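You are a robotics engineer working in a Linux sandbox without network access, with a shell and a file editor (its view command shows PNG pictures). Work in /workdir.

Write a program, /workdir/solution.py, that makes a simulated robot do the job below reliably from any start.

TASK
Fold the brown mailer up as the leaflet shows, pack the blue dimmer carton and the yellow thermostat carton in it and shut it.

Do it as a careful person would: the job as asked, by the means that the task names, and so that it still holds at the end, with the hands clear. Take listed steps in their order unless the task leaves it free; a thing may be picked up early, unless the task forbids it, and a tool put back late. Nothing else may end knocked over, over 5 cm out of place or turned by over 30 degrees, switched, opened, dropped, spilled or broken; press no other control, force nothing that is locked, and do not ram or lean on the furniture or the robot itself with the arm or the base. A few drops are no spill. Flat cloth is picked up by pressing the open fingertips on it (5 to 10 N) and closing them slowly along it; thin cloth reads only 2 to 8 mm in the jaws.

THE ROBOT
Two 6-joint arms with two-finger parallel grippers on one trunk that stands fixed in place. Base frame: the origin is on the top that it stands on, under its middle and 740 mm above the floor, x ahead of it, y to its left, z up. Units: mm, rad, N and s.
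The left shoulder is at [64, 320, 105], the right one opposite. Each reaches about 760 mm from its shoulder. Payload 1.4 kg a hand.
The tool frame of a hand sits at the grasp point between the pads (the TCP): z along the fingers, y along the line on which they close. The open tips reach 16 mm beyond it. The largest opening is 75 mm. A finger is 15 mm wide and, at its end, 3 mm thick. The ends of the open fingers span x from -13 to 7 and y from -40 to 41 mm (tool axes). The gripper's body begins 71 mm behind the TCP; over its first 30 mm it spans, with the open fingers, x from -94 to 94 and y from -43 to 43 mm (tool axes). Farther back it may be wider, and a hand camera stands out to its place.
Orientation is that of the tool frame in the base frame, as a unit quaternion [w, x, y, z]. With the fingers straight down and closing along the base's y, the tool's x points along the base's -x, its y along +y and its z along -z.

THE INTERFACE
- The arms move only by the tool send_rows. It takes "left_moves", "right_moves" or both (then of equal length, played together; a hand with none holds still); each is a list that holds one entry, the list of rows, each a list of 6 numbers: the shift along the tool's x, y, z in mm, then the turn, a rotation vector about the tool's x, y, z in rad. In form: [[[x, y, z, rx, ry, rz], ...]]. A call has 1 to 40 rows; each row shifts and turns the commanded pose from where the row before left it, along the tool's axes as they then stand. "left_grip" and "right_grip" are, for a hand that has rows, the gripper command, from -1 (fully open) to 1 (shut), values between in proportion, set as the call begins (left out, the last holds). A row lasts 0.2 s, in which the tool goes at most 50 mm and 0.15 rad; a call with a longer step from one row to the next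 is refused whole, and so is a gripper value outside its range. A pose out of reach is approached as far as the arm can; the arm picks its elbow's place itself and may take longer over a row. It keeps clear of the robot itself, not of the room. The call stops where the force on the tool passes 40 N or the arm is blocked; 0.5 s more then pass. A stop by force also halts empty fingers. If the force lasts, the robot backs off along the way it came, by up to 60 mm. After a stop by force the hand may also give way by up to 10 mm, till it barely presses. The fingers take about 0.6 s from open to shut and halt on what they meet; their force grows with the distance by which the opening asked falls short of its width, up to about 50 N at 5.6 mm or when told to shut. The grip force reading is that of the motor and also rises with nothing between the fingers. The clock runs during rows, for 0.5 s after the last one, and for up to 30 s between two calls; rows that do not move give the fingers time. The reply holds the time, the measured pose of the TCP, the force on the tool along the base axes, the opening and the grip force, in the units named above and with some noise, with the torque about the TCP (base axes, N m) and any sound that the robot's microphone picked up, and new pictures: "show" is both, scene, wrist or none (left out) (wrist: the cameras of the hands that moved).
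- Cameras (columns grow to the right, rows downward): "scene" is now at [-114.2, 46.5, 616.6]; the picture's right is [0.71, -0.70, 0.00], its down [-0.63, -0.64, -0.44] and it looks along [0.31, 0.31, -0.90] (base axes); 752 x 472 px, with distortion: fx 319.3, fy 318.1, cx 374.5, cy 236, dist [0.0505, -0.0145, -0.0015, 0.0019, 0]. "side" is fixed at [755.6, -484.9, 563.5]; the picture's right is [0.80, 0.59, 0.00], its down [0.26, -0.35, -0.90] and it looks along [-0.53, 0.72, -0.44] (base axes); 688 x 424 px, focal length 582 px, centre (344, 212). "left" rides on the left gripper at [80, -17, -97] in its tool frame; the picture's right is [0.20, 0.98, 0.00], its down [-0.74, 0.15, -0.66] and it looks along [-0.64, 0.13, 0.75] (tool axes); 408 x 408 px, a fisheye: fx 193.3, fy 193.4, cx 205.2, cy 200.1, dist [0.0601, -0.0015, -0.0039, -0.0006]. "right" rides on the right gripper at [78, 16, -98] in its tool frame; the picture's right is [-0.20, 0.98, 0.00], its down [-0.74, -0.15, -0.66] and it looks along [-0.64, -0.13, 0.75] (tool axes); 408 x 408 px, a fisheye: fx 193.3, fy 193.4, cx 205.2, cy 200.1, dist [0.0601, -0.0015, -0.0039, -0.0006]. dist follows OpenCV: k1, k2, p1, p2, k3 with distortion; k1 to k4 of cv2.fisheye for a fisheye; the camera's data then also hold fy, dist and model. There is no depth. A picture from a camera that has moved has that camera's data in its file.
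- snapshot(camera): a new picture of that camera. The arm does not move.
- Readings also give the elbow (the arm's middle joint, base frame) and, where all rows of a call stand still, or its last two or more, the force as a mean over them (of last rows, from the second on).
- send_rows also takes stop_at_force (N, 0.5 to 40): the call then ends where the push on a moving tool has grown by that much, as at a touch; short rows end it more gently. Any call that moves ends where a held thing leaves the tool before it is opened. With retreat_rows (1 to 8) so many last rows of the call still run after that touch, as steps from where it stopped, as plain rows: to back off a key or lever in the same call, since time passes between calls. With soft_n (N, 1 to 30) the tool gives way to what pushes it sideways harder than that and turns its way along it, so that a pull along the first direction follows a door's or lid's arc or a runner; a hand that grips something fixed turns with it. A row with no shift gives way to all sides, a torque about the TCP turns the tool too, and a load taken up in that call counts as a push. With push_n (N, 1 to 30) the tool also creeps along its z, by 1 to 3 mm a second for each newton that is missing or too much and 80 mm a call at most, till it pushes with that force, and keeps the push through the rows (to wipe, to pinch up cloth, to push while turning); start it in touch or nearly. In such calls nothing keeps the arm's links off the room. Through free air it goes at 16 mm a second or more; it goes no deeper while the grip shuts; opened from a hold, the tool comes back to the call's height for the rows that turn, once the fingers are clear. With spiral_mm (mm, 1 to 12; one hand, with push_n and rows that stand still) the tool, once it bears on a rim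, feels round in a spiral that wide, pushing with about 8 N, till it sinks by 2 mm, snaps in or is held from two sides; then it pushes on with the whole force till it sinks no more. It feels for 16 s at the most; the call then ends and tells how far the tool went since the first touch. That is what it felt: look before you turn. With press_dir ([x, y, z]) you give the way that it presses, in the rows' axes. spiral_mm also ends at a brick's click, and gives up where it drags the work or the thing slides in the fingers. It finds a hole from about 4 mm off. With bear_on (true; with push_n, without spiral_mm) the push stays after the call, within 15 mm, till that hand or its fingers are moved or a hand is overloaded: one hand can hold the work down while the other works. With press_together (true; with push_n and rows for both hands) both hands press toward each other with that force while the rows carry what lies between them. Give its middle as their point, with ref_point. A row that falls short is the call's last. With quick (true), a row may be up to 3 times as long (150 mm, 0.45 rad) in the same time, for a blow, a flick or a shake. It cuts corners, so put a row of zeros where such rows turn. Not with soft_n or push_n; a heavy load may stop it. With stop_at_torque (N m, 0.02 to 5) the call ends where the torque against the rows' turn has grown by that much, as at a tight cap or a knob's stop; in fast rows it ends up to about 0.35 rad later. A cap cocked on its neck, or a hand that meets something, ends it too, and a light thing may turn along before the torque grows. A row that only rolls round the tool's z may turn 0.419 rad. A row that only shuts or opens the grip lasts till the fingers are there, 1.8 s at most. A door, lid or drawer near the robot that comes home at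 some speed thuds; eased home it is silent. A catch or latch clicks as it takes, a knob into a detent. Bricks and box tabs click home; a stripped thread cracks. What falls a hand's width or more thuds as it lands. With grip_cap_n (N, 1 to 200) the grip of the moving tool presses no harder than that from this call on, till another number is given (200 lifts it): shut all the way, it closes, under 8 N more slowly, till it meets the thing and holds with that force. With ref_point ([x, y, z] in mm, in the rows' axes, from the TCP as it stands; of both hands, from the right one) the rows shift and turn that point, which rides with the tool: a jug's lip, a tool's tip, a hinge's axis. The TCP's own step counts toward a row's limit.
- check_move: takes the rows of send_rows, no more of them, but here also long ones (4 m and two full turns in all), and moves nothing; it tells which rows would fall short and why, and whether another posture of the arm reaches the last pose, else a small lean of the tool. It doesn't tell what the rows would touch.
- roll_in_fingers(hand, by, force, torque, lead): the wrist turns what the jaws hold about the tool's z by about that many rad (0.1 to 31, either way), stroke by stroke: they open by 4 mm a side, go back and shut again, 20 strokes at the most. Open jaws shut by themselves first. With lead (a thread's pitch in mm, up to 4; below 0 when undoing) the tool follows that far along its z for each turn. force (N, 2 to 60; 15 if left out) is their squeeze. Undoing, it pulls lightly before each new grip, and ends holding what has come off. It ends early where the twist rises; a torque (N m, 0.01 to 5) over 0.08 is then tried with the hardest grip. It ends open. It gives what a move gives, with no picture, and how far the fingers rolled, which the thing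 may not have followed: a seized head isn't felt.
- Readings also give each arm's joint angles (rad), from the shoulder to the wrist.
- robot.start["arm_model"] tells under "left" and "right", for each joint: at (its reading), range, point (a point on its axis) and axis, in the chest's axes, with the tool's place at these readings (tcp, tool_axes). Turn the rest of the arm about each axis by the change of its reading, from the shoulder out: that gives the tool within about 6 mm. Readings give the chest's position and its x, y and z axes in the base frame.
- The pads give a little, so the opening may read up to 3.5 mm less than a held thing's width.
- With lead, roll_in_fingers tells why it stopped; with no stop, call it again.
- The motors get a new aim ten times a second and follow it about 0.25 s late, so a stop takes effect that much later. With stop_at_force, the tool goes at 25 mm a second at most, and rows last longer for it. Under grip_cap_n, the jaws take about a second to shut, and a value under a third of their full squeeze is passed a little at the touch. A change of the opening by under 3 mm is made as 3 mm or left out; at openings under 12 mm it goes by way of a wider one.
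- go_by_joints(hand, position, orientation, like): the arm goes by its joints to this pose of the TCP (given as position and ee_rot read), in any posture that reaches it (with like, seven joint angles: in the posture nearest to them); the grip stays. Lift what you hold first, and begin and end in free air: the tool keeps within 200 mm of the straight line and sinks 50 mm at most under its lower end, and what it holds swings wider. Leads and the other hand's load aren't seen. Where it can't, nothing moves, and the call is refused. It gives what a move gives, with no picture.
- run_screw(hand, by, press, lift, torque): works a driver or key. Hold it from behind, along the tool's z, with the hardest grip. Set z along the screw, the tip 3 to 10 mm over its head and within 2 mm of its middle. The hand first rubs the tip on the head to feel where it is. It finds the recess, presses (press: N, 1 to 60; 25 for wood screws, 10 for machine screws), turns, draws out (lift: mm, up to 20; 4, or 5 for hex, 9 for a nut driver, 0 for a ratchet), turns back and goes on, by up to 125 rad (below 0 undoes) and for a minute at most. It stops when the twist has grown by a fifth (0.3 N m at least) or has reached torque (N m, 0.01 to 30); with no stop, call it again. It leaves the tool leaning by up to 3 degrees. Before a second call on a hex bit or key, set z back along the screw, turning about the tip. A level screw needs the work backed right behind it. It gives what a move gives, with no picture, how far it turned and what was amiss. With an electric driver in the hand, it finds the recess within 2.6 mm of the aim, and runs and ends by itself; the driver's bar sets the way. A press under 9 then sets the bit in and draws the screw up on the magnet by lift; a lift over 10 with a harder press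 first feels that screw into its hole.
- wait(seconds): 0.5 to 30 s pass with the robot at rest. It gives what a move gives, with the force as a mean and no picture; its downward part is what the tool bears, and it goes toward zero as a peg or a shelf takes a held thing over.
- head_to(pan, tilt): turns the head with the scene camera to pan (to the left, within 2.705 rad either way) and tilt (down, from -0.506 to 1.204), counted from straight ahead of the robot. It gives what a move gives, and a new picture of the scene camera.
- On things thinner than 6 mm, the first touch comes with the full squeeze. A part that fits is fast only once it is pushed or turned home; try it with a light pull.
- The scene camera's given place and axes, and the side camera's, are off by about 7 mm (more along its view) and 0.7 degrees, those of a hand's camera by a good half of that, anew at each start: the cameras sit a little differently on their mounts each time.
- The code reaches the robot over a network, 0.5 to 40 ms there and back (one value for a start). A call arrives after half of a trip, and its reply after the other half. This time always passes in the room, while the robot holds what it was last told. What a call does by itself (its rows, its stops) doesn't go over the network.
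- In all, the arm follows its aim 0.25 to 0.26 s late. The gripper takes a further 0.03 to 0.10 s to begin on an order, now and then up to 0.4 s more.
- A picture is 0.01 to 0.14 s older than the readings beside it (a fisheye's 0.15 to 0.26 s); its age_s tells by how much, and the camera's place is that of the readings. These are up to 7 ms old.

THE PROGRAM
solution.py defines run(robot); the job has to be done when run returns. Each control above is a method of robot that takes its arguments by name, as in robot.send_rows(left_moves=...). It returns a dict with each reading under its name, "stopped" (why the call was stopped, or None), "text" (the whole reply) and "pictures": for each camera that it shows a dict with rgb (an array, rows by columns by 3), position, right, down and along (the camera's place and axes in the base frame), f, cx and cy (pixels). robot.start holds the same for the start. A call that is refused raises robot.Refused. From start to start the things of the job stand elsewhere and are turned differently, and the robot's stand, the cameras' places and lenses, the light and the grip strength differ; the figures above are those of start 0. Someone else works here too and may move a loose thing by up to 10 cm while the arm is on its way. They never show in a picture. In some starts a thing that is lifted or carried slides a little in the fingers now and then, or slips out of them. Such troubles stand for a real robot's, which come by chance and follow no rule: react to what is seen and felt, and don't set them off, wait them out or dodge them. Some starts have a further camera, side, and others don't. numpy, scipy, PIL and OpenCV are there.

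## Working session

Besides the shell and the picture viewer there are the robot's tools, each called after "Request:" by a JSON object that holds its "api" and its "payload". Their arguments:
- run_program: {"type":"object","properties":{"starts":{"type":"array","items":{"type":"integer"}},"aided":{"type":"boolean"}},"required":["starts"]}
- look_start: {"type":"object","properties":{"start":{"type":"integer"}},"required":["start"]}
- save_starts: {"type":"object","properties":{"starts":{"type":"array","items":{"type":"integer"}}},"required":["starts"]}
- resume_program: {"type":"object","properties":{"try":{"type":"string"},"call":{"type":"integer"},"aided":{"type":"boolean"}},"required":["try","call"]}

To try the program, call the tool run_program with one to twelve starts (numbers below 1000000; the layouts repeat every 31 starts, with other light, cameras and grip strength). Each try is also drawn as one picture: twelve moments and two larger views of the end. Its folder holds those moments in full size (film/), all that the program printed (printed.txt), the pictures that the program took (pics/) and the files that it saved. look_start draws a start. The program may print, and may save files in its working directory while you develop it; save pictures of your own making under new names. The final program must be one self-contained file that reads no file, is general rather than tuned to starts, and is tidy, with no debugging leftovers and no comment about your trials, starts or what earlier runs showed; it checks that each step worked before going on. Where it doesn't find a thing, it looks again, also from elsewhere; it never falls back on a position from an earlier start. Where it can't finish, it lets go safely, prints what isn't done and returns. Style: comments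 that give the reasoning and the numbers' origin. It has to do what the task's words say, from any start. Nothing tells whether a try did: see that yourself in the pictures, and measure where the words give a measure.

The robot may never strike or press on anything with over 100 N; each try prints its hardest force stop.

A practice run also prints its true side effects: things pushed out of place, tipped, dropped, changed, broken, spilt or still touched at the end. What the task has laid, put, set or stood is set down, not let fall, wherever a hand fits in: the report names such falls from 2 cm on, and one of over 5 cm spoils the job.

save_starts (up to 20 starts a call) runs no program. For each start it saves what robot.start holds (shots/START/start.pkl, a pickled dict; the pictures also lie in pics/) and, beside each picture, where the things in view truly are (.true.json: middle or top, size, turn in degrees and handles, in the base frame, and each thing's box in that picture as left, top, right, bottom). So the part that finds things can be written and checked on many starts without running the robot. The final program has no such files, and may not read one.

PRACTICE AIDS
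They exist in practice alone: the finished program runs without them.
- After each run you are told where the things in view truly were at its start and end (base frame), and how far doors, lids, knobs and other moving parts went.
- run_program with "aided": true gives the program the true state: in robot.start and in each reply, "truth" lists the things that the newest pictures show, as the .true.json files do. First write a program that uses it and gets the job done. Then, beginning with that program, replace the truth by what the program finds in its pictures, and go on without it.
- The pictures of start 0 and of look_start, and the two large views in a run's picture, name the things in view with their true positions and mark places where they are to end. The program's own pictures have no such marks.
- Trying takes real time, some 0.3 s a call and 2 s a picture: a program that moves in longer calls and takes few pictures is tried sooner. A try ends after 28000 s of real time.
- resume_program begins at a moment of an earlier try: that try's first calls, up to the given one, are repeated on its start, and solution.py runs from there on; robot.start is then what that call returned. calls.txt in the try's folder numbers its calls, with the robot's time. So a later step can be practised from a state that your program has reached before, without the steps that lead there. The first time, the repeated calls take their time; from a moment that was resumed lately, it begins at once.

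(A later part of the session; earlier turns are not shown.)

```bash
cd /workdir; cat src/f_fold.py
```

```text
# ------------------------------------------------------------------ folding

SET = 25      # rows: held for 5 s, a crease comes to rest at 0.6 of the angle that it was bent to


class Rehearsal:
    """Stands in for the Body, moves nothing, and notes the worst strain of a step. That is 0 if it can be done as written,
    and 1 if a hand has to lean by 12 degrees, or if hand or card all but touch something or leave the table."""

    rehearses = True

    def __init__(self, body, room, obstacles, limit):
        self.arms, self.other, self.room, self.obstacles, self.limit = body.arms, body.other, room, obstacles, limit
        self.strain, self.clicks, self.places, self.openings = 0, 0, {}, {}

    def suffer(self, strain):
        self.strain = max(self.strain, strain)
        if strain > self.limit:
            raise Trouble('no room')

    def gaps(self, points):
        return self.obstacles.query(points, distance_upper_bound=70)[0]

    def lay(self, mailer):
        """The mailer lies there, and the hands are away. The finished box is pressed on near its back wall,
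        and work on its lid pushes it back by up to 25 mm."""
        cloud, self.places = mailer.cloud(), {}
        self.suffer((45 - self.room.support([placed(mailer.pose, (0, 62, 0)) if len(mailer.locked) == 2 else cloud.mean(0)])) / 40)
        self.suffer(2.2 - self.gaps(cloud).min() / 12)
        self.suffer(.75 - np.linalg.norm(cloud - MAST[0, :3], axis=1).min() / 80)

    def move(self, paths, grip=(), **_):
        self.openings.update(grip)
        paths = {arm: poses if isinstance(poses, list) else [poses] for arm, poses in paths.items()}
        for poses in zip(*paths.values()):
            for arm, pose in zip(paths, poses):
                if -1 < pose[0][2] < 5:
                    self.suffer((30 - self.room.support([pose[0]])) / 25)
                q, lean = arm.nearest(pose)
                self.suffer(lean / (12 * RAD))
                balls = self.places[arm] = arm.balls(q, self.openings.get(arm) or 0)
                self.suffer(1 - (self.gaps(balls[:, :3]) - balls[:, 3]).min() / 20)
            if len(self.places) == 2:
                self.suffer((5 - gap_between(*self.places.values())) / 20)

    def travel(self, arm, pose, opening):
        self.move({arm: pose}, {arm: opening})

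    def touch(self, poses, known=True):
        self.move(poses)

    def wait(self, seconds):
        pass

    def holds(self, arm, least=0):
        return True

    def where(self, arm, expected):
        return expected


class Hand:
    """One hand at the mailer. Steps are written in mailer axes; side = -1 mirrors them in X.
    A waypoint is (point, attitude) or (point, attitude, force). The point is that of the trailing fingertip.
    An attitude is (tilt, toward, camera, pitch): the first three as for tool(), and by the pitch the
    fingertips swing away from the camera's side. Where toward is None, or the attitude is given as the tool's axes,
    the point lies midway between the fingertips."""

    def __init__(self, body, arm, mailer, side):
        self.body, self.arm, self.mailer, self.side, self.opening = body, arm, mailer, side, 0

    def partner(self):
        return Hand(self.body, self.body.other(self.arm), self.mailer, self.side)

    def axes(self):
        return rot_z(self.mailer.pose[2]) @ np.diag([self.side, 1, 1])

    def pose(self, point, attitude, force=None):
        R = attitude
        if isinstance(attitude, tuple):
            tilt, toward, camera, pitch = attitude
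            R = tool(tilt, toward or 0, camera) @ rot([0, -pitch * RAD, 0])
            if toward is not None:
                point = point + R[:, 1] * np.sign(R[:2, 1] @ (cosd(toward), sind(toward))) * self.opening / 2
        pose = placed(self.mailer.pose, [0, 0, 0]) + self.axes() @ point, self.axes() @ R * (1, self.side, 1)
        return pose if force is None else self.arm.loaded(pose, self.axes() @ force)

    def miss(self, point, attitude):
        """From a waypoint to where the fingertips are, in mailer axes."""
        expected = self.pose(point, attitude)[0]
        return self.axes().T @ (self.body.where(self.arm, expected) - expected)

    def go(self, *waypoints, opening=None, **options):
        if opening is not None:
            self.opening, options['grip'] = opening, {self.arm: opening}
        self.body.move({self.arm: [self.pose(*w) for w in waypoints]}, **options)

    def follow(self, *waypoints, **options):
        """Go through waypoints one at a time, and make up at each for what the fingertips fell short by at the last:
        the creases' forces are known only roughly, and the arm is soft."""
        lag = np.zeros(3)
        for point, attitude, *force in waypoints:
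            self.go((point + lag, attitude, *force), **options)
            lag -= .8 * self.miss(point, attitude)
            lag *= min(1, 30 / (np.linalg.norm(lag) + 1e-9))
        return lag

    def reach(self, point, attitude, opening=0):
        self.opening = opening or 0
        self.body.travel(self.arm, self.pose(point, attitude), opening)

    def touch(self, point, attitude, known=True):
        self.body.touch({self.arm: self.pose(point, attitude)}, known)

    def bear(self, point, attitude, force):
        """Set the fingertips on the card from right above and press on it."""
        self.go((point + 8 * UP, attitude), step=15, rest=0)
        self.go((point, attitude), (point, attitude, force), step=7)

    def grip(self, point, attitude, what):
        self.go((point, attitude), opening=0, rest=3)
        if not self.body.holds(self.arm):
            raise Trouble(f'the fingers missed the {what}')


def hand_at(body, mailer, side):
    """The hand that works on one side of the mailer, when its lid is away from the robot."""
    return Hand(body, body.arms[side > 0], mailer, side)


class Crease:
    """A level crease, by one of its points and the way in which its panel lies when flat."""

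    def __init__(self, point, away, height=MID):
        self.point, self.away = vec(*point, height), vec(*away, 0)

    def ray(self, angle):
        return self.away * cosd(angle) + UP * sind(angle)

    def at(self, angle, radius, outside=0):
        """A point of the panel when it is folded to `angle`, or a point so far off its outer side."""
        return self.point + self.ray(angle) * radius - self.ray(angle + 90) * outside

    def push(self, angle, radius, attitude, force=0, down=0):
        """The waypoint of a fingertip that pushes the panel to `angle`."""
        return self.at(angle, radius, 3), attitude, self.ray(angle + 90) * force - down * UP


def prise(hand, crease, length, attitude, angle, push, lift):
    """Lift a flap that lies flat by its bare edge, far enough to leave it standing a little open. No fingertip
    fits under the card, so it is pushed against the edge, thrice as hard as it has to lift, and holds by friction."""
    def edge(a, push, lift, inward=0):
        return crease.at(a, length + 2 - inward, .5), attitude, crease.ray(a + 90) * lift - crease.ray(a) * push

    before = crease.at(0, length + 14, .5)
    for _ in range(4):
        hand.touch(before, attitude)
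        # It slides up to the edge while it bears on the table, so that it meets the edge at its very foot.
        hand.go((before, attitude, -4 * UP), edge(0, 4, -4, 8), edge(0, push, -4), step=8)
        hand.go(*(edge(a, push, lift) for a in np.linspace(0, angle, 4)[1:]), step=14)
        # Had it slipped off, the push would have carried the hand some 4 mm a newton past the edge.
        point = edge(angle, 0, 0)[0]
        held = np.linalg.norm(point + hand.miss(point, attitude) - crease.point) > length - 2 * push
        hand.body.note(f'lifted {held}')
        back = [edge(angle - 8, 0, 0)] if held else [(edge(min(angle + 15, 42), 0, 0)[0], attitude)]
        hand.go(*back, (edge(angle - 8, 0, 0, -20)[0], attitude), (before + 8 * crease.away + 25 * UP, attitude), step=20)
        if held:
            return
    raise Trouble('a flap could not be lifted by its edge')


def take_edge(hand, crease, length, attitude, depth, what):
    """Grip a panel whose edge stands a little off the table. The hand cannot lie flatter than 36 degrees,
    so one finger goes under the edge and lifts the panel that far first."""
    hand.go((crease.at(0, length + 24) + 28 * UP, attitude), (crease.at(0, length + 16) + 9 * UP, attitude),
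            (crease.at(0, length - 16) + 9 * UP, attitude), step=10, rest=0, opening=50)
    hand.go(*((crease.at(a, length - 25), attitude) for a in (12, 24, 36)), (crease.at(36, length - depth), attitude), step=16)
    hand.body.note('under')
    hand.grip(crease.at(38, length - depth), attitude, what)


def press_over(wall, toward, pitch, tilts):
    """Waypoints that press a wall on to 155 degrees, from where it springs back to upright. From 140 degrees on its
    ears bear on the side flaps, so that takes 30 N; the push is kept so steep that the mailer does not slide."""
    return [wall.push(a, 50, (tilt, toward, 0, pitch), force, down)
            for tilt, (a, force, down) in zip(tilts, ((135, 5, 4), (146, 12, 5), (155, 24, 4)))]


def lid_side(mailer):
    """The walls are raised with the lid to the robot's right (1) or to its left (-1)."""
    return 1 if np.cos(mailer.pose[2]) < 0 else -1


def raise_back_wall(body, mailer):
    """Stand the back wall up, and leave the front wall a little open."""
    side = lid_side(mailer)
    front, back = (Hand(body, arm, mailer, side) for arm in body.arms[::side])
    floor, front_wall, back_wall = Crease((-52, 59), (0, -1)), Crease((-52, -59), (0, -1)), Crease((-15, 59), (0, 1))

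    # The back wall's crease is broken first, by lifting the floor. A crease is weaker once it has been bent;
    # lifted from the lid's end, the lid's own crease would give and the wall would never rise.
    on_wall, steep, upright = vec(-20, 92, 4), (15, -90, 0, 8), (4, 90, 0, 3)
    tilt, slope = mailer.angles['floor'], mailer.angles['floor'] + mailer.angles['front']

    def gripped(angle, tilt=0, radius=30):
        return floor.at(tilt, 118) + front_wall.ray(angle) * radius, (90 - angle, 90, 0, 8)

    def lower(tilt):
        front.go(*(gripped(40, tilt * u) for u in (.66, .33, 0)), (*gripped(40), -5 * UP), step=12)

    # That leaves the front wall's edge in the air. Gripped and brought down again, it holds the mailer.
    waiting = [(vec(0, 220, 150), (25, -90, 0, 15)), (vec(0, 310, 110), (40, -90, 0, 20))]
    if slope < 18:
        back.reach(on_wall + 45 * UP, steep)
        front.reach(floor.at(0, 210) + 45 * UP, upright)
        back.bear(on_wall, steep, vec(0, -5, -26))
        prise(front, floor, 180.3, upright, 39, 11, 3)
        take_edge(front, floor, 180.3, gripped(38)[1], 32, 'front wall')
        lower(38)
        back.go((on_wall, steep), (on_wall + 60 * UP, steep), *waiting)
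    else:                                                              # an earlier try has got that far
        back.reach(*waiting[1])
        front.reach(gripped(slope, tilt, 95)[0], gripped(max(slope, 38))[1], 50)
        if slope < 38:
            take_edge(front, Crease(floor.at(tilt, 118)[:2], (0, -1), floor.at(tilt, 118)[2]), 62.3, gripped(38)[1], 32, 'front wall')
        else:
            front.go((gripped(slope, tilt)[0] - 25 * front_wall.ray(slope + 90), gripped(slope)[1]), step=15)
            front.grip(*gripped(slope, tilt), 'front wall')
        lower(tilt)
    front.go((*gripped(55), vec(0, 8, -20)), step=10)
    body.note('held')

    # The back wall has no free edge: swung up by the tuck, it leaves room under the lid to push the wall itself.
    chain, low = Crease((10, 59), (0, 1)), (52, -90, 0, 14)

    def swung(angle, radius):
        return chain.at(angle, radius), (min(90 - angle, 54), -90, 0, min(14 + angle / 2, 30))

    take_edge(back, chain, 232.5, low, 45, 'tuck')
    back.go(*(swung(a, 187) for a in (50, 65, 80, 95, 80, 65, 50)), step=22, rest=0)
    back.go(swung(48, 186), opening=40, rest=2)
    back.go(swung(46, 265), (vec(10, 305, 110), (48, -90, 0, 25)))
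    back.go((vec(5, 295, 50), low), (vec(0, 250, 35), low), (vec(-15, 130, 22), low), (vec(-15, 90, 42), low), back_wall.push(88, 52, low),
            back_wall.push(105, 52, low, 4), opening=0, step=15)
    body.note('pushed')
    front.go((*gripped(35), vec(0, 10, -16)), step=10)                 # ducks under the lid
    back.go(back_wall.push(120, 51, (44, -90, 0, 14), 4, 2), *press_over(back_wall, -90, 14, (36, 30, 26)), step=7, rest=SET)
    body.note('pressed')
    back.go(*(back_wall.push(a, 50, (tilt, -90, 0, 14)) for a, tilt in ((140, 34), (120, 44), (100, 52))),
            (vec(-15, 110, 45), low), (vec(0, 215, 50), low), step=15)
    front.go(gripped(35), step=12, rest=0)
    front.go((front_wall.at(24, 34, 2), gripped(38)[1]), opening=40, rest=1)
    front.go((front_wall.at(28, 85), gripped(38)[1]), (vec(-30, -190, 55), (40, 90, 0, 8)))
    mailer.angles.update(floor=0, back=88, front=24)


def raise_front_wall(body, mailer):
    """Push the front wall over, from under its raised edge. The holder stands on the floor, before the lid."""
    side = lid_side(mailer)
    hand, holder = (Hand(body, arm, mailer, side) for arm in body.arms[::side])
    wall, low = Crease((-52, -59), (0, -1)), (46, 90, 0, 4)
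    on_floor, steep = vec(70, 8, 4), (10, 180, 0, 10)
    hand.reach(wall.at(0, 95) + 35 * UP, low)
    holder.reach(on_floor + vec(10, 0, 70), steep)
    holder.bear(on_floor, steep, vec(0, -3, -25))
    body.note('held')
    hand.go((wall.at(0, 76) + 11 * UP, low), (wall.at(0, 51) + 11 * UP, low), step=10, rest=0)
    hand.follow(*(wall.push(a, 50, low, force) for a, force in ((40, 3), (60, 5), (80, 5), (100, 5), (120, 5), (137, 6))), step=8)
    hand.go(wall.push(146, 50, (41, 90, 0, 4), 15), wall.push(150, 50, (41, 90, 0, 4), 26), step=8, rest=SET)
    body.note('pressed')
    hand.go(*(wall.push(a, 50, low) for a in (140, 120, 95)), (wall.at(50, 70), low), (wall.at(40, 120), (35, 90, 0, 8)), step=15)
    holder.go((on_floor, steep), (on_floor + vec(10, 0, 70), steep))
    mailer.angles['front'] = 88


def carry(body, mailer, way, arm, side, x):
    """Take the mailer by its standing front wall and slide it through the poses of a way."""
    hand, wall, angle = Hand(body, arm, mailer, side), Crease((x, -59), (0, -1)), min(mailer.angles['front'], 90)
    attitude = (90 - angle, 90, 0, 15)
    hand.reach(wall.at(angle, 90, 25), attitude, 50)
    hand.go((wall.at(angle, 35, 25), attitude), step=15, rest=0)
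    hand.grip(wall.at(angle, 35), attitude, 'front wall')
    path = []
    for mailer.pose in way:
        path.append(hand.pose(wall.at(angle, 35) + 2 * UP, attitude))
    body.move({hand.arm: path}, step=15)
    hand.go((wall.at(angle, 34, 20), attitude), opening=40, rest=2)
    hand.go((wall.at(angle, 90, 20), attitude))
```

```bash
cd /workdir; cat src/j_job.py
```

```text
# ------------------------------------------------------------------ the job

# The mailer's poses that leave the joints most room: lid to one side while the walls are raised, then away from the robot.
SIDEWAYS = (vec(285, -15, 196 * RAD), vec(285, 15, -16 * RAD))
FACING = (vec(295, 0, -90 * RAD),)
PARKS = ((230, 400), (200, 470), (330, 450), (120, 520), (300, 330))      # ahead and aside
HEAD = vec(-100, 0, 617)
EASY = .3                                # strain that is not worth moving the mailer for


def apart(a, b):
    """How much two poses of the mailer differ, on the scale of strain: 200 mm or 60 degrees count as one."""
    return np.linalg.norm(a[:2] - b[:2]) / 200 + abs(wrap(a[2] - b[2])) / (60 * RAD)


class Step:
    """A part of the job: how it is done, how to tell that it is, and where. Its place has to suit all `trials`."""

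    def __init__(self, name, act, done, places=FACING, trials=None, needed=True):
        self.name, self.act, self.done, self.places, self.trials, self.needed = name, act, done, places, trials or [act], needed
        self.tries = 0

    def is_open(self, mailer):
        return not self.done(mailer) and (self.needed or self.tries < 2)


class Job:
    def __init__(self, robot):
        self.body = Body(robot)
        self.survey = Survey(self.body)
        self.cartons = [Carton('blue', 'dimmer', (50, 75, 22), 27), Carton('yellow', 'thermostat', (42, 62, 18), -35)]
        self.mailer = self.room = self.obstacles = None
        self.left_to_do = ['find the mailer']

    # -- looking

    def know(self, mailer):
        self.mailer = mailer
        around = [self.room] + [carton for carton in self.cartons if not (carton.packed or carton.lies_in(mailer) or self.holder(carton))]
        self.body.things = around + [mailer]
        self.obstacles = cKDTree(as_balls(around)[:, :3])

    def holder(self, carton):
        return next((arm for arm in self.body.arms if arm.load is carton), None)

    def others(self):
        """What else may look like card."""
        return self.room.patches

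    def park(self, arms, showing, choice=0):
        """Take arms aside, to where they hide least of some points from the head; a later choice takes them elsewhere."""
        things, rays = as_balls(self.body.things), showing - HEAD
        rays /= np.linalg.norm(rays, axis=1)[:, None]
        for arm in sorted(arms, key=lambda arm: -arm.pose()[0][2]):           # the upper hand is the freer one
            options = []
            for k, place in enumerate(PARKS):
                pose = parked(arm, *place)
                balls = arm.balls(arm.nearest(pose)[0], 75)
                to = balls[:, :3] - HEAD
                hidden = (rays @ to.T > np.sqrt((to ** 2).sum(1) - balls[:, 3] ** 2)).any(1).mean()
                options.append((hidden + max(0, 1 - gap_between(balls, things) / 30) + .01 * k, pose))
            options.sort(key=lambda option: option[0])
            pose = options[min(choice, len(options) - 1)][1]
            if np.linalg.norm(arm.aim()[0] - pose[0]) > 10:
                self.body.travel(arm, pose, None if arm.load else 75)

    def look(self, before=None):
        """See where and how the mailer stands, beginning from what is expected, and from what it was `before`."""
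        guesses, found = [self.mailer], []
        for choice in range(3):
            self.park(self.body.arms, self.mailer.cloud(), choice)
            mailer, sighting = see_mailer(self.body.head_view(), guesses, self.others())
            doubt, shown = sighting.doubt(mailer)
            found.append((doubt + max(0, .6 - shown), mailer))
            self.body.seen(mailer, doubt, shown)
            if found[-1][0] < .03:
                break
            guesses = [mailer, before or self.mailer]
        doubt, mailer = min(found, key=lambda pair: pair[0])
        if doubt > .15:
            raise Trouble('the mailer cannot be made out')
        self.know(mailer)

    def glance(self):
        """See, past the arms, whether the mailer has been moved. Gives the view, and how far (mm) its corners have gone."""
        view, before = self.body.head_view(), self.mailer
        mailer, sighting = follow_mailer(view, before, self.others())
        doubt, shown = sighting.doubt(mailer)
        self.body.seen(mailer, doubt, shown)
        if doubt > .05 or shown < .35:
            return view, None
        return view, mailer

    def check_unmoved(self):
        mailer = self.glance()[1]
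        if mailer and apart(mailer.pose, self.mailer.pose) > .1:
            self.mailer.pose = mailer.pose
            raise Trouble('the mailer has been moved')

    def look_round(self):
        """Find the blank and what stands round it. The arms hide a part, so the head looks again once they are aside."""
        def views():
            return [self.body.head_view(pan) for pan in (1, -1, 0)]

        first = views()
        blank = find_blank(first) or find_blank([self.body.head_view(pan) for pan in (1.8, .5, -.5, -1.8)])
        if not blank:
            raise Trouble('the mailer is nowhere to be seen')
        self.room = Room(first, [blank])
        self.know(blank)
        self.calibrate(range(3))
        for view in first:
            view.R, view.t = remounted(view.given, self.body.head_shift)
        second = views()
        self.room = Room(first + second, [follow_mailer(first[-1], blank, ())[0], self.mailer])
        for carton in self.cartons:
            any(carton.find(view, self.room.area(), self.room, self.mailer) for view in second + first)
        self.know(self.mailer)

    def calibrate(self, numbers):
        """Picture the blank with both hands, and with the head before and after, to be sure that it has lain still."""
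        for _ in range(3):
            self.park(self.body.arms, self.mailer.cloud())
            self.know(self.glance()[1] or self.mailer)
            shots = {arm: [] for arm in self.body.arms}
            for arm in self.body.arms:
                for number in numbers:
                    pose = survey_pose(arm, self.mailer, number)
                    if self.strain([lambda body, _: body.travel(arm, pose, 75)], 1, lying=False) < 1:
                        self.body.travel(arm, pose, 75)
                        shots[arm].append((self.body.hand_view(arm), arm.joints()))
                self.park([arm], self.mailer.cloud())
            view, mailer = self.glance()
            if mailer and apart(mailer.pose, self.mailer.pose) < .02:
                self.mailer.pose = self.survey.enter(mailer.pose, view, shots)
                self.body.surveyed(self.survey)
                if min(map(self.survey.count, self.body.arms)) >= 2 * len(self.survey.poses):
                    return
                numbers = [number + len(numbers) for number in numbers]
            elif not mailer:
                self.look()
        if min(map(self.survey.count, self.body.arms)) < 2:
            raise Trouble('the hands\' cameras cannot make out the blank')

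    # -- finding the mailer a place

    def strain(self, acts, limit, pose=None, lying=True):
        """Rehearse acts with the mailer at a pose; gives infinity once the strain passes the limit."""
        mailer, rehearsal = self.mailer.copy(), Rehearsal(self.body, self.room, self.obstacles, limit)
        mailer.pose = mailer.pose if pose is None else pose
        try:
            for act in acts:
                if lying:
                    rehearsal.lay(mailer)
                act(rehearsal, mailer)
        except Trouble:
            return np.inf
        return max(rehearsal.strain, EASY)

    def best_place(self, step, limit):
        """The mailer's pose for a step that costs least in strain and in distance from the ideal, if under the limit."""
        grid = np.mgrid[-90:61:15, -240:241:20, -40:41:10].reshape(3, -1).T * (1, 1, RAD)
        turns = [abs(wrap(ideal[2] - self.mailer.pose[2])) / 20 for ideal in step.places]
        options = [(apart(ideal + off, ideal) + turn - min(turns), ideal + off) for ideal, turn in zip(step.places, turns) for off in grid]
        best = None
        for distance, pose in sorted(options, key=lambda option: option[0]):
            if distance / 2 + EASY >= limit:
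                break
            cost = distance / 2 + self.strain(step.trials, limit - distance / 2, pose)
            if cost < limit:
                best, limit = pose, cost
        return best, limit

    def way_to(self, goal):
        """Poses that lead the mailer to a goal, by a detour if else it would sweep things or tip off the table."""
        start, shape = self.mailer.pose, within(self.mailer.pose, self.mailer.cloud())

        def cost(corners):
            total = 0
            for a, b in zip([start] + corners, corners):
                count = int(apart(a, b) * 8) + 1
                for cloud in (placed(between(a, b, u), shape) for u in np.arange(1, count + 1) / count):
                    near = 30 - min(self.obstacles.query(cloud, distance_upper_bound=30)[0].min(), 30)
                    total += (1 + (near / 8) ** 2 + (max(0, 35 - self.room.support([cloud.mean(0)])) / 8) ** 2) * apart(a, b) / count
            return total

        straight = cost([goal])
        if straight > 1.5 * apart(start, goal) + .3:
            vias = [between(start, goal, u) + (dx, dy, 0) for u in (0, .5, 1) for dx in (-60, 0, 60) for dy in (-120, -60, 0, 60, 120)]
            via = min(vias, key=lambda via: cost([via, goal]))
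            if cost([via, goal]) < .8 * straight:
                return [via, goal]
        return [goal]

    def slide(self, goal, failures):
        """One stroke of both hands toward a pose. They slip a little, so it aims a little farther; after a failure, less far."""
        start, angles = self.mailer.pose, self.mailer.angles
        points = [p for p in PRESS_POINTS if (p[1] < 0 or angles['back'] < 15) and (p[1] > -59 or angles['front'] < 15)]
        for u in (1.15, .7, .5, .35, .25, .15)[failures:]:
            for paths in plan_strokes(self.body, self.room, points, start, between(start, goal, u)):
                if self.strain([partial(stroke, paths=paths)], .6, lying=False) < np.inf:
                    self.body.last_look = self.check_unmoved
                    stroke(self.body, self.mailer, paths)
                    self.mailer.pose = between(start, goal, u * .8)
                    mailer = self.glance()[1]
                    return self.know(mailer) if mailer else self.look()
        raise Trouble('the hands cannot slide the blank')

    def carry(self, corners):
        """Take the mailer along a way, or as much of it as one hand can do."""
        corners = [self.mailer.pose] + corners
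        way = [between(a, b, u) for a, b in zip(corners, corners[1:]) for u in np.linspace(0, 1, int(apart(a, b) * 5) + 2)[1:]]
        for count in (len(way), len(way) // 2 + 1, len(way) // 4 + 1):
            acts = [partial(carry, way=way[:count], arm=arm, side=side, x=x)
                    for arm in self.body.arms if not arm.load for side in (arm.side, -arm.side) for x in (45, 0, -45)]
            strains = [self.strain([act], 1.2, lying=False) for act in acts]
            if min(strains) < np.inf:
                return self.perform(acts[np.argmin(strains)])
        raise Trouble('no hand can move the box')

    def place(self, step):
        """Move the mailer till it lies well for a step."""
        def cost():
            return self.strain(step.trials, 1.7) + min(apart(self.mailer.pose, ideal) for ideal in step.places) / 2

        if self.mailer.angles['lid'] > 22:                               # a lowered lid leaves no wall to take it by
            return
        margin = .15 if self.mailer.angles['front'] > 50 else .25        # carrying is exact, sliding is not
        goal, least = self.best_place(step, min(cost() - margin, 2.5))
        self.body.planned(step, cost(), goal, least)
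        failures = 0
        for moves in range(9 if goal is not None else 0):
            try:
                way = self.way_to(goal)
                self.carry(way) if self.mailer.angles['front'] > 50 else self.slide(way[0], failures)
            except Trouble as trouble:
                failures += 1
                self.recover(trouble)
                self.look()
            if cost() < least + margin + .03 * moves or failures > 3:
                break
        if cost() == np.inf:
            raise Trouble(f'there is no room to {step.name}')

    # -- doing

    def recover(self, trouble):
        """Let go of the mailer and back off, the upper hand first: the lower one keeps it from springing away."""
        print(trouble)
        self.body.last_look = None
        for arm in sorted(self.body.arms, key=lambda arm: -arm.pose()[0][2]):
            if arm.load and not self.body.holds(arm, arm.load.size[0] - 6):
                arm.load = None
            point, R = arm.pose()
            if point[2] < 100 or gap_between(arm.balls(), as_balls([self.mailer])) < 5:
                with suppress(Trouble):
                    self.body.move({arm: (point, R)}, rest=3)
                    if not arm.load:
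                        self.body.move({arm: (point, R)}, rest=2, grip={arm: min(arm.opening + 20, 75)}, grip_cap_n=200)
                with suppress(Trouble):
                    self.body.move({arm: (point - 55 * R[:, 2] + 10 * UP, R)}, step=15)

    def perform(self, act):
        before, self.body.last_look = self.mailer.copy(), self.check_unmoved
        try:
            act(self.body, self.mailer)
        except Trouble as trouble:
            self.recover(trouble)
        self.body.last_look = None
        self.look(before)

    def find_carton(self, carton):
        pan = 0 if carton.pose is None else np.arctan2(carton.pose[1], carton.pose[0] - HEAD[0])
        for choice, pans in enumerate(([pan], [pan, 1, -1], [0, 1.8, -1.8])):
            self.park(self.body.arms, carton.cloud() if carton.pose is not None else self.mailer.cloud(), choice)
            if any(carton.find(self.body.head_view(pan), self.room.area(), self.room, self.mailer) for pan in pans):
                return self.know(self.mailer)
        raise Trouble(f'the {carton.name} is nowhere to be seen')

    def fetch(self, carton):
        """Pick a carton up. The hand's own camera has the last word on where it lies."""
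        self.find_carton(carton)
        for _ in range(3):
            grasps = [(arm, carton.pose + (0, 0, turn)) for arm in self.body.arms for turn in (0, np.pi)]
            leans = []
            for arm, carton.pose in grasps:
                poses = [Hand(self.body, arm, carton, 1).pose(z * UP, CARRYING) for z in (10, 62)]
                leans.append(max(arm.nearest(pose)[1] for pose in poses) - .1 * min(arm.room(poses), .3))
            arm, carton.pose = grasps[np.argmin(leans)]
            hand, expected = over_carton(self.body, carton, arm), carton.pose
            around = placed(expected, [(130 * cosd(a), 130 * sind(a), 20) for a in range(0, 360, 45)])
            if not carton.find(self.body.hand_view(arm), around, self.room, self.mailer):
                self.find_carton(carton)
                continue
            carton.pose[2] = expected[2] + wrap(2 * (carton.pose[2] - expected[2])) / 2
            self.body.carton_seen(carton, expected)
            if apart(carton.pose, expected) < .3:
                return take_carton(hand, carton)
        raise Trouble(f'the {carton.name} is not where it was seen')

    def pack(self, carton, body, mailer):
        arm = self.holder(carton)
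        if not arm:
            body.last_look = None
            self.fetch(carton)
            arm, body.last_look = self.holder(carton), self.check_unmoved
        self.know(mailer)
        hand, berth = Hand(body, arm, mailer, 1), vec(carton.berth, 0, 3)
        hand.reach(berth + vec(0, -6, 93), CARRYING, None)
        if not body.holds(arm, carton.size[0] - 6):
            raise Trouble(f'the {carton.name} has slipped out')
        set_down(hand, berth)
        carton.pose = np.r_[placed(mailer.pose, berth)[:2], mailer.pose[2]]
        self.find_carton(carton)
        carton.packed = carton.lies_in(mailer)

    def stages(self):
        """The leaflet's steps. Within a stage, one that has come undone is done again."""
        def past(angle, *names):
            return lambda mailer: all(mailer.angles[name] > angle for name in names)

        def creased(side):
            return lambda mailer: sum(mailer.angles[name] for name in side_creases(side)[2:]) > 35

        def over_box(body, mailer):
            for arm in body.arms:
                Rehearsal.lay(body, mailer)
                Hand(body, arm, mailer, 1).reach(vec(0, -6, 96), CARRYING)

        yield [Step('raise the back wall', raise_back_wall, past(62, 'back'), SIDEWAYS, [raise_back_wall, raise_front_wall]),
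               Step('raise the front wall', raise_front_wall, past(62, 'front'), SIDEWAYS)]
        # The side that has less room comes first: creased, it is shorter.
        sides = sorted((1, -1), key=lambda side: self.obstacles.query(vec(295, -200 * side, 0))[0])
        word = {1: 'right', -1: 'left'}
        yield ([Step(f'fold the {word[s]} ears in', partial(fold_ears, side=s), past(55, *side_creases(s)[:2])) for s in sides]
               + [Step(f'crease the {word[s]} side wall', partial(crease_side, side=s), creased(s)) for s in sides]
               + [Step('right the long walls', partial(right_walls, side=sides[1]), past(77, 'front', 'back'), needed=False)]
               + [Step(f'roll the {word[s]} side wall over', partial(roll_side, side=s), lambda mailer, s=s: s in mailer.locked) for s in sides])
        yield [Step(f'pack the {carton.name}', partial(self.pack, carton), lambda _, carton=carton: carton.packed, trials=[over_box])
               for carton in self.cartons]
        shutting = [lower_lid, tuck_in, press_shut]
        yield [Step('fold the wings and the tuck', fold_lid_flaps, lambda mailer: past(75, 'wing+', 'wing-')(mailer) and past(35, 'tuck')(mailer),
                    trials=[fold_lid_flaps, *shutting])]
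        # Left to itself the lid springs back to under 55 degrees; only a tuck that is inside the front wall holds it lower.
        yield [Step('lower the lid', lower_lid, past(22, 'lid'), trials=shutting),
               Step('tuck the lid in', tuck_in, past(60, 'lid')), Step('press the lid shut', press_shut, past(84, 'lid'))]

    def do(self):
        self.look_round()
        self.place(next(self.stages())[0])
        self.calibrate(range(3, 6))
        self.work()

    def work(self):
        stages = list(self.stages())
        for k, stage in enumerate(stages):
            while step := next((step for step in stage if step.is_open(self.mailer)), None):
                self.left_to_do = [step.name for step in stage if step.needed and step.is_open(self.mailer)]
                self.left_to_do += [step.name for later in stages[k + 1:] for step in later if step.needed]
                step.tries += 1
                if step.tries > 4:
                    raise Trouble(f'could not {step.name}')
                self.place(step)
                self.body.begin(step)
                self.perform(step.act)

    def give_up(self, trouble):
        """Put back what is held and take the hands away."""
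        self.recover(trouble)
        for arm in self.body.arms:
            with suppress(Trouble):
                if arm.load:
                    hand = Hand(self.body, arm, arm.load, 1)
                    hand.reach(90 * UP, CARRYING, None)
                    set_down(hand, arm.load.foot * UP)
                if self.mailer:
                    self.park([arm], self.mailer.cloud())
        print('Not done:', '; '.join(self.left_to_do))


def run(robot):
    job = Job(robot)
    try:
        job.do()
        print('The mailer is folded, packed and shut.')
    except Trouble as trouble:
        job.give_up(trouble)
```

```bash
cd /workdir; cat src/c_arm.py src/e_drag.py; cat tmp/x1.py
```

```text
# ------------------------------------------------------------------ moving

MOST_LEAN = 20 * RAD


class Arm:
    """One arm. A `pose` is (fingertip middle, tool axes) as they truly lie in the base frame."""

    def __init__(self, name, start):
        self.name, self.side = name, 1 if name == 'right' else -1
        self.shoulder = vec(60, -300 * self.side, 105)
        self.offset = np.zeros(9)              # true less read: six joint angles, the shoulder's place
        self.load = None                       # the carton that it holds
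        self.read(start)
        self.command = self.reading
        view = View(start['pictures'][name])
        p, R = self.reading
        self.given_mount = self.mount = (R.T @ view.R, R.T @ (view.t - p))

    def read(self, reply):
        if self.name + '_position' in reply:
            self.reading = (vec(*reply[self.name + '_position']), from_quat(reply[self.name + '_ee_rot']))
            self.force = vec(*reply.get(self.name + '_mean force', reply[self.name + '_wrist_force']))
            self.opening = reply[self.name + '_gripper_width']

    def joints(self, read=None):
        return inverse(*(read or self.reading), self.shoulder)[0]

    def true_tcp(self, q, offset):
        return forward(q + offset[:6], self.shoulder + offset[6:])

    def pose_at(self, q):
        p, R = self.true_tcp(q, self.offset)
        return p + R @ TIP, R

    def pose(self):
        return self.pose_at(self.joints())

    def aim(self):
        return self.pose_at(self.joints(self.command))

    def solve(self, pose):
        """The joint readings that put the hand at a pose, and their room (rad) to the limits;
        200 mm between the hand and the robot's body count as one radian."""
        p, R = pose[0] - pose[1] @ TIP, pose[1]
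        q, stretch = inverse(p, R, self.shoulder + self.offset[6:])
        q = q - self.offset[:6]
        return q, min(stretch, self.joint_room(q))

    def nearest(self, pose):
        """The joint readings for a pose. Where the joints lack room for it, the fingertips keep their place and
        the hand leans as little as will do; that lean (rad) is given too."""
        point, R = pose
        lean = np.zeros(3)
        for _ in range(6):
            q, room = self.solve((point, rot(lean) @ R))
            if room > .02 or np.linalg.norm(lean) > MOST_LEAN:
                break
            slope = vec(*(self.solve((point, rot(lean + e) @ R))[1] - room for e in np.eye(3) * .01)) / .01
            lean += slope * (.03 - room) / (slope @ slope + 1e-3)
        return q, np.linalg.norm(lean) if room > .02 else np.inf

    def joint_room(self, q):
        return min((q - JOINT_LOW).min(), (JOINT_HIGH - q).min(), body_gap(q, self.shoulder) / 200)

    def balls(self, q=None, opening=None):
        q = self.joints() if q is None else q
        balls = arm_balls(q + self.offset[:6], self.shoulder + self.offset[6:], self.opening if opening is None else opening)
        return np.vstack([balls, [*balls[:4, :3].mean(0), 40]]) if self.load else balls

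    def room(self, poses):
        return min(self.solve(pose)[1] for pose in poses)

    def loaded(self, pose, force):
        """The pose to command so that the fingertips, at `pose`, press with `force` (N). The joints are
        springs; across the fingers the hand gives 5 mm for each newton, far too much to leave out."""
        q = self.solve(pose)[0]
        tip = self.pose_at(q)[0]
        torque = np.array([(self.pose_at(q + e)[0] - tip) @ force for e in np.eye(6) * 1e-4]) / 1e-4
        bend = torque / JOINT_STIFFNESS
        # An arm that stays much over 100 mm behind its command counts as blocked.
        return self.pose_at(q + bend * min(1, 85 / (np.linalg.norm(self.pose_at(q + bend)[0] - tip) + 1e-9)))

    def camera_at(self, q, offset):
        p, R = self.true_tcp(q, offset)
        return R @ self.mount[0], p + R @ self.mount[1]


def parked(arm, ahead, aside):
    return vec(ahead, -arm.side * aside, 110), tool(10, -arm.side * 30, 180)


def as_balls(things):
    return np.pad(np.vstack([thing.cloud() for thing in things]), ((0, 0), (0, 1)))


def too_long(a, b):
    return np.linalg.norm(b[0] - a[0]) > 48 or np.linalg.norm(rotvec(a[1].T @ b[1])) > .145


def part_way(a, b, u):
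    return a[0] + (b[0] - a[0]) * u, a[1] @ rot(rotvec(a[1].T @ b[1]) * u)


def find_route(arm, first, last, opening, obstacles):
    """Joint angles that lead from first to last clear of the table and of the obstacles (balls), or None.
    The way keeps 20 mm from everything, but for its ends, which may lie nearer."""
    def clearance(q):
        balls = arm.balls(q, opening)
        return min(gap_between(balls, obstacles), (balls[:, 2] - balls[:, 3]).min() - 3), balls[0, :3]

    ends = [clearance(first), clearance(last)]

    def free(a, b):
        steps = np.linspace(0, 1, int(abs(b - a).max() / .05) + 3)[1:]
        for u in steps[np.argsort(abs(steps - .5))]:
            q = a + (b - a) * u
            gap, tip = clearance(q)
            need = min(20, *(least - 3 + .25 * np.linalg.norm(tip - end) for least, end in ends))
            if gap < need or arm.joint_room(q) < 0 or q[2] < .4:          # under 0.4 the elbow is about to straighten
                return False
        return True

    # Two trees grow from the ends, at random and ever wider, till they meet.
    random, trees = np.random.default_rng(0), ([[first]], [[last]])
    if free(first, last):
        return [last]
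    for k in range(400):
        own, other = trees[k % 2], trees[1 - k % 2]
        q = first + (last - first) * random.random() + random.normal(size=6) * min(.15 + k / 200, .7) * vec(1, 1, 1, 1, .6, .6)
        way = min(own, key=lambda way: abs(way[-1] - q).max())
        q = np.clip(way[-1] + (q - way[-1]) * min(1, .5 / abs(q - way[-1]).max()), JOINT_LOW + .05, JOINT_HIGH - .05)
        if free(way[-1], q):
            own.append(way + [q])
            for rest in sorted(other, key=lambda way: abs(way[-1] - q).max())[:2]:
                if free(q, rest[-1]):
                    way = (own[-1] + rest[::-1])[::1 - k % 2 * 2]
                    short = [first]
                    while len(way) > 1:
                        way = way[next((i for i in range(len(way) - 1, 1, -1) if free(way[0], way[i])), 1):]
                        short.append(way[0])
                    return short[1:]
    return None


class Body:
    """Both arms and the cameras. `things` are what they have to keep clear of; each gives a cloud() of points."""

    rehearses = False

    def __init__(self, robot):
        self.robot, self.things, self.clicks = robot, [], 0
        self.head_shift = np.zeros(6)          # how the head's camera sits off on its mount
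        self.last_look = None                  # is called once, when the hands have travelled and are about to touch
        self.left, self.right = self.arms = [Arm(name, robot.start) for name in ('left', 'right')]

    def take(self, reply):
        for arm in self.arms:
            arm.read(reply)
        self.clicks += (reply.get('heard') or '').count('click')
        return reply

    def other(self, arm):
        return self.left if arm is self.right else self.right

    def balls(self):
        return np.vstack([arm.balls() for arm in self.arms])

    def wait(self, seconds):
        self.take(self.robot.wait(seconds=seconds))

    def move(self, paths, step=25, rest=1, grip=None, **options):
        """Take each arm of `paths` straight through its poses, at `step` mm a row, then stand for `rest` rows."""
        check, self.last_look = self.last_look, None
        if check:
            check()
        paths = {arm: list(p) if isinstance(p, list) else [p] for arm, p in paths.items()}
        legs = max(1, *map(len, paths.values()))
        paths = {arm: ([arm.aim()] + p + (p[-1:] or [arm.aim()]) * legs) for arm, p in paths.items()}
        track = {arm: [] for arm in paths}
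        for k in range(legs):
            n = max(max(np.linalg.norm(p[k + 1][0] - p[k][0]) / step,
                        np.linalg.norm(rotvec(p[k][1].T @ p[k + 1][1])) / .11) for p in paths.values())
            for arm, p in paths.items():
                for u in np.linspace(0, 1, max(1, int(np.ceil(n))) + 1)[1:]:
                    q, lean = arm.nearest(part_way(p[k], p[k + 1], u))
                    if lean > MOST_LEAN:
                        raise Trouble(f'the {arm.name} hand cannot reach {p[k + 1][0].round()}')
                    track[arm].append(q)
        self.send(track, rest, grip or {}, options)

    def travel(self, arm, pose, opening):
        """Take an arm through free air to a pose, round whatever is in the way. An opening of None keeps the grip."""
        q, (goal, lean) = arm.joints(arm.command), arm.nearest(pose)
        obstacles = np.vstack([self.other(arm).balls(), as_balls(self.things)])
        route = lean < MOST_LEAN and find_route(arm, q, goal, max(opening or 0, arm.opening), obstacles)
        if not route:
            raise Trouble(f'the {arm.name} hand has no way to {pose[0].round()}')
        track = []
        for corner in route:
            fine = q + (corner - q) * np.linspace(0, 1, 9)[:, None]
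            ends = [forward(angles, arm.shoulder) for angles in fine]
            rows = 8 * max(max(np.linalg.norm(b - a) / 30, np.linalg.norm(rotvec(A.T @ B)) / .12)
                           for (a, A), (b, B) in zip(ends, ends[1:]))
            track += list(q + (corner - q) * np.linspace(0, 1, int(rows) + 2)[1:, None])
            q = corner
        self.send({arm: track}, 1, {} if opening is None else {arm: opening}, {})

    def send(self, track, rest, grip, options):
        for arm, width in grip.items():
            options[arm.name + '_grip'] = float(np.clip(1 - width / 37.5, -1, 1))
        self.play({arm: [forward(q, arm.shoulder) for q in angles + angles[-1:] * rest] for arm, angles in track.items()}, options)

    def play(self, track, options):
        """Send poses, as the arms read them, as rows."""
        track, k = {arm: [arm.command] + poses for arm, poses in track.items()}, 1
        while k < len(next(iter(track.values()))):
            if any(too_long(*poses[k - 1:k + 1]) for poses in track.values()):
                for poses in track.values():
                    poses.insert(k, part_way(*poses[k - 1:k + 1], .5))
            else:
                k += 1
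        for first in range(1, k, 40):
            for arm, poses in track.items():
                rows = []
                for p, R in poses[first:first + 40]:
                    p0, R0 = arm.command
                    rows.append(np.r_[R0.T @ (p - p0), rotvec(R0.T @ R)].round(6).tolist())
                    arm.command = (p, R)
                options[arm.name + '_moves'] = [rows]
            try:
                reply = self.take(self.robot.send_rows(**options))
            except self.robot.Refused as refusal:
                reply = {'stopped': str(refusal)}
            if reply['stopped'] or 'out of reach' in reply['text']:
                meant = {arm: track.get(arm) or [arm.command] * k for arm in self.arms}
                for arm in self.arms if reply['stopped'] else track:      # a stop unloads both arms
                    arm.command = arm.reading
                # Card that slides between the fingers counts as lost, though it is meant to slide: take up the push and go on.
                slid = re.search(r'row (\d+).*left the tool', reply['stopped'] or '')
                if not slid or any(arm.load for arm in self.arms):
                    raise Trouble(reply['stopped'] or 'a hand fell short of its way')
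                row = min(first + int(slid[1]) - 1, k - 1)
                return self.play({arm: [part_way(arm.reading, poses[row], u) for u in (.3, .6, .85)] + poses[row:]
                                  for arm, poses in meant.items()}, options)

    def holds(self, arm, least=.8):
        """Shut jaws read 0 when they are empty, and 1.9 on one layer of card."""
        return arm.opening > least

    def where(self, arm, expected):
        return arm.pose()[0]

    def touch(self, poses, known=True):
        """Lower hands till they bear on what should lie right under them at `poses`. Where its height is known, correct
        the arms' heights by it: pictures fix the height only to 4 mm, more than the card is thick."""
        def lowered(by):
            return {arm: (p - by * UP, R) for arm, (p, R) in poses.items()}

        self.move(lowered(-8), step=12, rest=0)
        for depth in (10, 16):
            self.move(lowered(depth), step=5, rest=2)
            # A free hand rests within 2 mm of its aim; 4.5 mm above it, it presses with about 5 N.
            landed = [arm for arm in poses if arm.pose()[0][2] - arm.aim()[0][2] > 4.5]
            if len(landed) == len(poses):
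                break
        for arm in landed if known else ():
            arm.offset[8] -= arm.pose()[0][2] - poses[arm][0][2]
        return landed

    def head_view(self, pan=0):
        """A new picture of the head's camera, nearly as far down as it looks."""
        reply = self.take(self.robot.head_to(pan=float(pan), tilt=1.15))
        view = View(reply['pictures']['scene'], self.balls())
        view.R, view.t = remounted(view.given, self.head_shift)
        return view

    def hand_view(self, arm):
        """A new picture of a hand's camera, placed by the calibrated arm."""
        view = View(self.robot.snapshot(camera=arm.name)['pictures'][arm.name])
        view.R, view.t = arm.camera_at(arm.joints(), arm.offset)
        return view



# ------------------------------------------------------------------ sliding the blank

# Places on the blank (mailer axes) where a fingertip can bear, 25 mm or more from its edge.
PRESS_POINTS = ([vec(x, y, 4) for x in (-55, 0, 55) for y in range(-95, 266, 45)]
                + [vec(s * x, y, 4) for s in (1, -1) for x in (110, 150, 195) for y in (-28, 28)]
                + [vec(s * 110, y, 4) for s in (1, -1) for y in (-88, 88)])
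PIVOT = vec(0, 35, 0)                    # about the middle of the blank's area
TOP_FRICTION = .55                       # of card on the top, from the force that makes it slide


def between(a, b, u):
    """The blank's pose at the part `u` of a slide from a to b: it turns evenly about its middle."""
    yaw = a[2] + wrap(b[2] - a[2]) * u
    middle = placed(a, PIVOT) * (1 - u) + placed(b, PIVOT) * u
    return np.r_[(middle - rot_z(yaw) @ PIVOT)[:2], yaw]


def bearing_pose(arm, point, turn):
    """Fingertips on a point, leaning the more the farther it is; the camera is `turn` from facing the shoulder."""
    out = point - arm.shoulder
    azimuth = np.arctan2(out[1], out[0]) / RAD
    return point, tool(np.clip((np.hypot(*out[:2]) - 250) / 5, 10, 45), azimuth, azimuth + 180 + arm.side * turn)


def plan_strokes(body, room, points, a, b):
    """The best few ways in which the hands can each follow one of the blank's points from a to b: their poses, by arm."""
    options = []
    for arm in body.arms:
        options.append([])
        for point in points:
            way = [placed(between(a, b, u), point) for u in np.linspace(0, 1, 7)]
            if room.support(way) > 20:
                paths = [[bearing_pose(arm, p, turn) for p in way] for turn in (0, 45, 90)]
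                rooms = [arm.room(path[::3] + [(p + 45 * UP, R) for p, R in path[::6]]) for path in paths]
                if max(rooms) > .06:
                    options[-1].append((min(max(rooms), .2), np.array(way), paths[np.argmax(rooms)]))
    # Far apart, the fingertips turn the blank without slipping; side by side, the arms do not cross.
    pairs = [(min(l[0], r[0]) * 500 + min(np.linalg.norm(l[1][0] - r[1][0]), 300), l[2], r[2])
             for l in options[0] for r in options[1]
             if (l[1] - r[1])[:, 1].min() > 100 and np.linalg.norm(l[1][0] - r[1][0]) > 160]
    return [dict(zip(body.arms, pair[1:])) for pair in sorted(pairs, key=lambda pair: -pair[0])[:8]]


def stroke(body, _, paths, press=7):
    """Bear on the blank with both shut hands and slide it along their paths."""
    above = {arm: (path[0][0] + 45 * UP, path[0][1]) for arm, path in paths.items()}
    gaps = {arm: gap_between(arm.balls(arm.nearest(pose)[0], 0), body.other(arm).balls()) for arm, pose in above.items()}
    first = max(gaps, key=gaps.get)
    if gaps[first] < 25 and not body.rehearses:            # each stands where the other has to go
        body.travel(body.other(first), parked(body.other(first), 300, 330), 0)
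    for arm in (first, body.other(first)):
        body.travel(arm, above[arm], 0)
    body.touch({arm: path[0] for arm, path in paths.items()})
    pulled = {}
    for arm, path in paths.items():
        moves = np.gradient([p for p, _ in path], axis=0)
        pulls = moves / np.maximum(np.linalg.norm(moves, axis=1), 2)[:, None] * TOP_FRICTION
        pulled[arm] = [arm.loaded(pose, (pull - UP) * press) for pose, pull in zip(path, pulls)]
    body.move(pulled, step=18)
    # The sideways strain is let out first, or the fingers would flick the blank as they leave it.
    ends = {arm: body.where(arm, path[-1][0]) for arm, path in paths.items()}
    body.move({arm: [(ends[arm] + z * UP, path[-1][1]) for z in (0, 45)] for arm, path in paths.items()})
NOTES=('xx',)
_old=crease_side
def crease_side(body, mailer, side):
    if side>0: return _old(body,mailer,side)
    outer, inner, upright = Crease((93.3, -12), (1, 0)), Crease((161, -12), (1, 0)), (4, 180, -90, 3)

    def gripped(lift, angle, beyond=0):
        return outer.at(lift, 63) + outer.ray(angle) * beyond, (90 - angle, 180, -90, 8)

    hand = hand_at(body, mailer, side)
    hand.reach(inner.at(0, 85) + 45 * UP, upright)
    with floor_held(hand.partner()):
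        prise(hand, inner, 62, upright, 52, 11, 3)
        low=gripped(0,38)[1]
        hand.go((inner.at(0, 86) + 28 * UP, low), (inner.at(0, 78) + 9 * UP, low), (inner.at(0, 46) + 9 * UP, low), step=10, rest=0, opening=50)
        hand.go((inner.at(12,37),low),(outer.at(14,92),low),(outer.at(24,75),low),(outer.at(32,68),low), step=14)
        hand.go(gripped(36,38), opening=20, step=10)
        hand.grip(*gripped(38,38),'inner wall')
        for lift, angle in ((38, 65), (30, 95), (10, 115)):
            hand.go(gripped(lift, angle), step=10)
        body.wait(3)
        hand.go(gripped(25, 85), step=12, rest=0)
        hand.go(gripped(25, 80, 20), opening=35, rest=2)
        hand.go(gripped(25, 75, 85))
    mailer.angles.update(zip(side_creases(side)[2:], (20, 45, 5)))
def latch(hand):
    def at(z):
        return vec(90, -15, z), ASTRIDE
    clicks=hand.body.clicks
    for squeeze,depth in ((7,-12),(14,-26),(20,-34)):
        for _ in range(3):
            hand.go(at(16), step=15, rest=0)
            hand.go(at(16), opening=0, rest=5, grip_cap_n=200)
            if hand.arm.opening < 12:                     # three layers of card read 9
                break
            hand.go(at(4), opening=hand.arm.opening + 8, rest=2)
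        hand.go(at(16), opening=0, rest=3, grip_cap_n=squeeze)
        hand.go(at(depth), step=4, rest=2)
        if hand.body.clicks>clicks or hand.body.rehearses: break
        hand.go(at(5),step=15,rest=0)
        hand.go(at(10), opening=15, rest=2, grip_cap_n=200)
    hand.go(at(12), opening=30, rest=2, grip_cap_n=200)
    hand.go(at(85), rest=0)
    hand.go(at(78), opening=0, rest=2)
    hand.go(at(66), (*at(66), -18 * UP), step=5, rest=2)
    hand.go(at(66), at(90), step=15)
def experiment(job,name):
    for n in ('crease the left side wall','crease the right side wall','right the long walls','roll the right side wall over','roll the left side wall over'): only(job,n)
```

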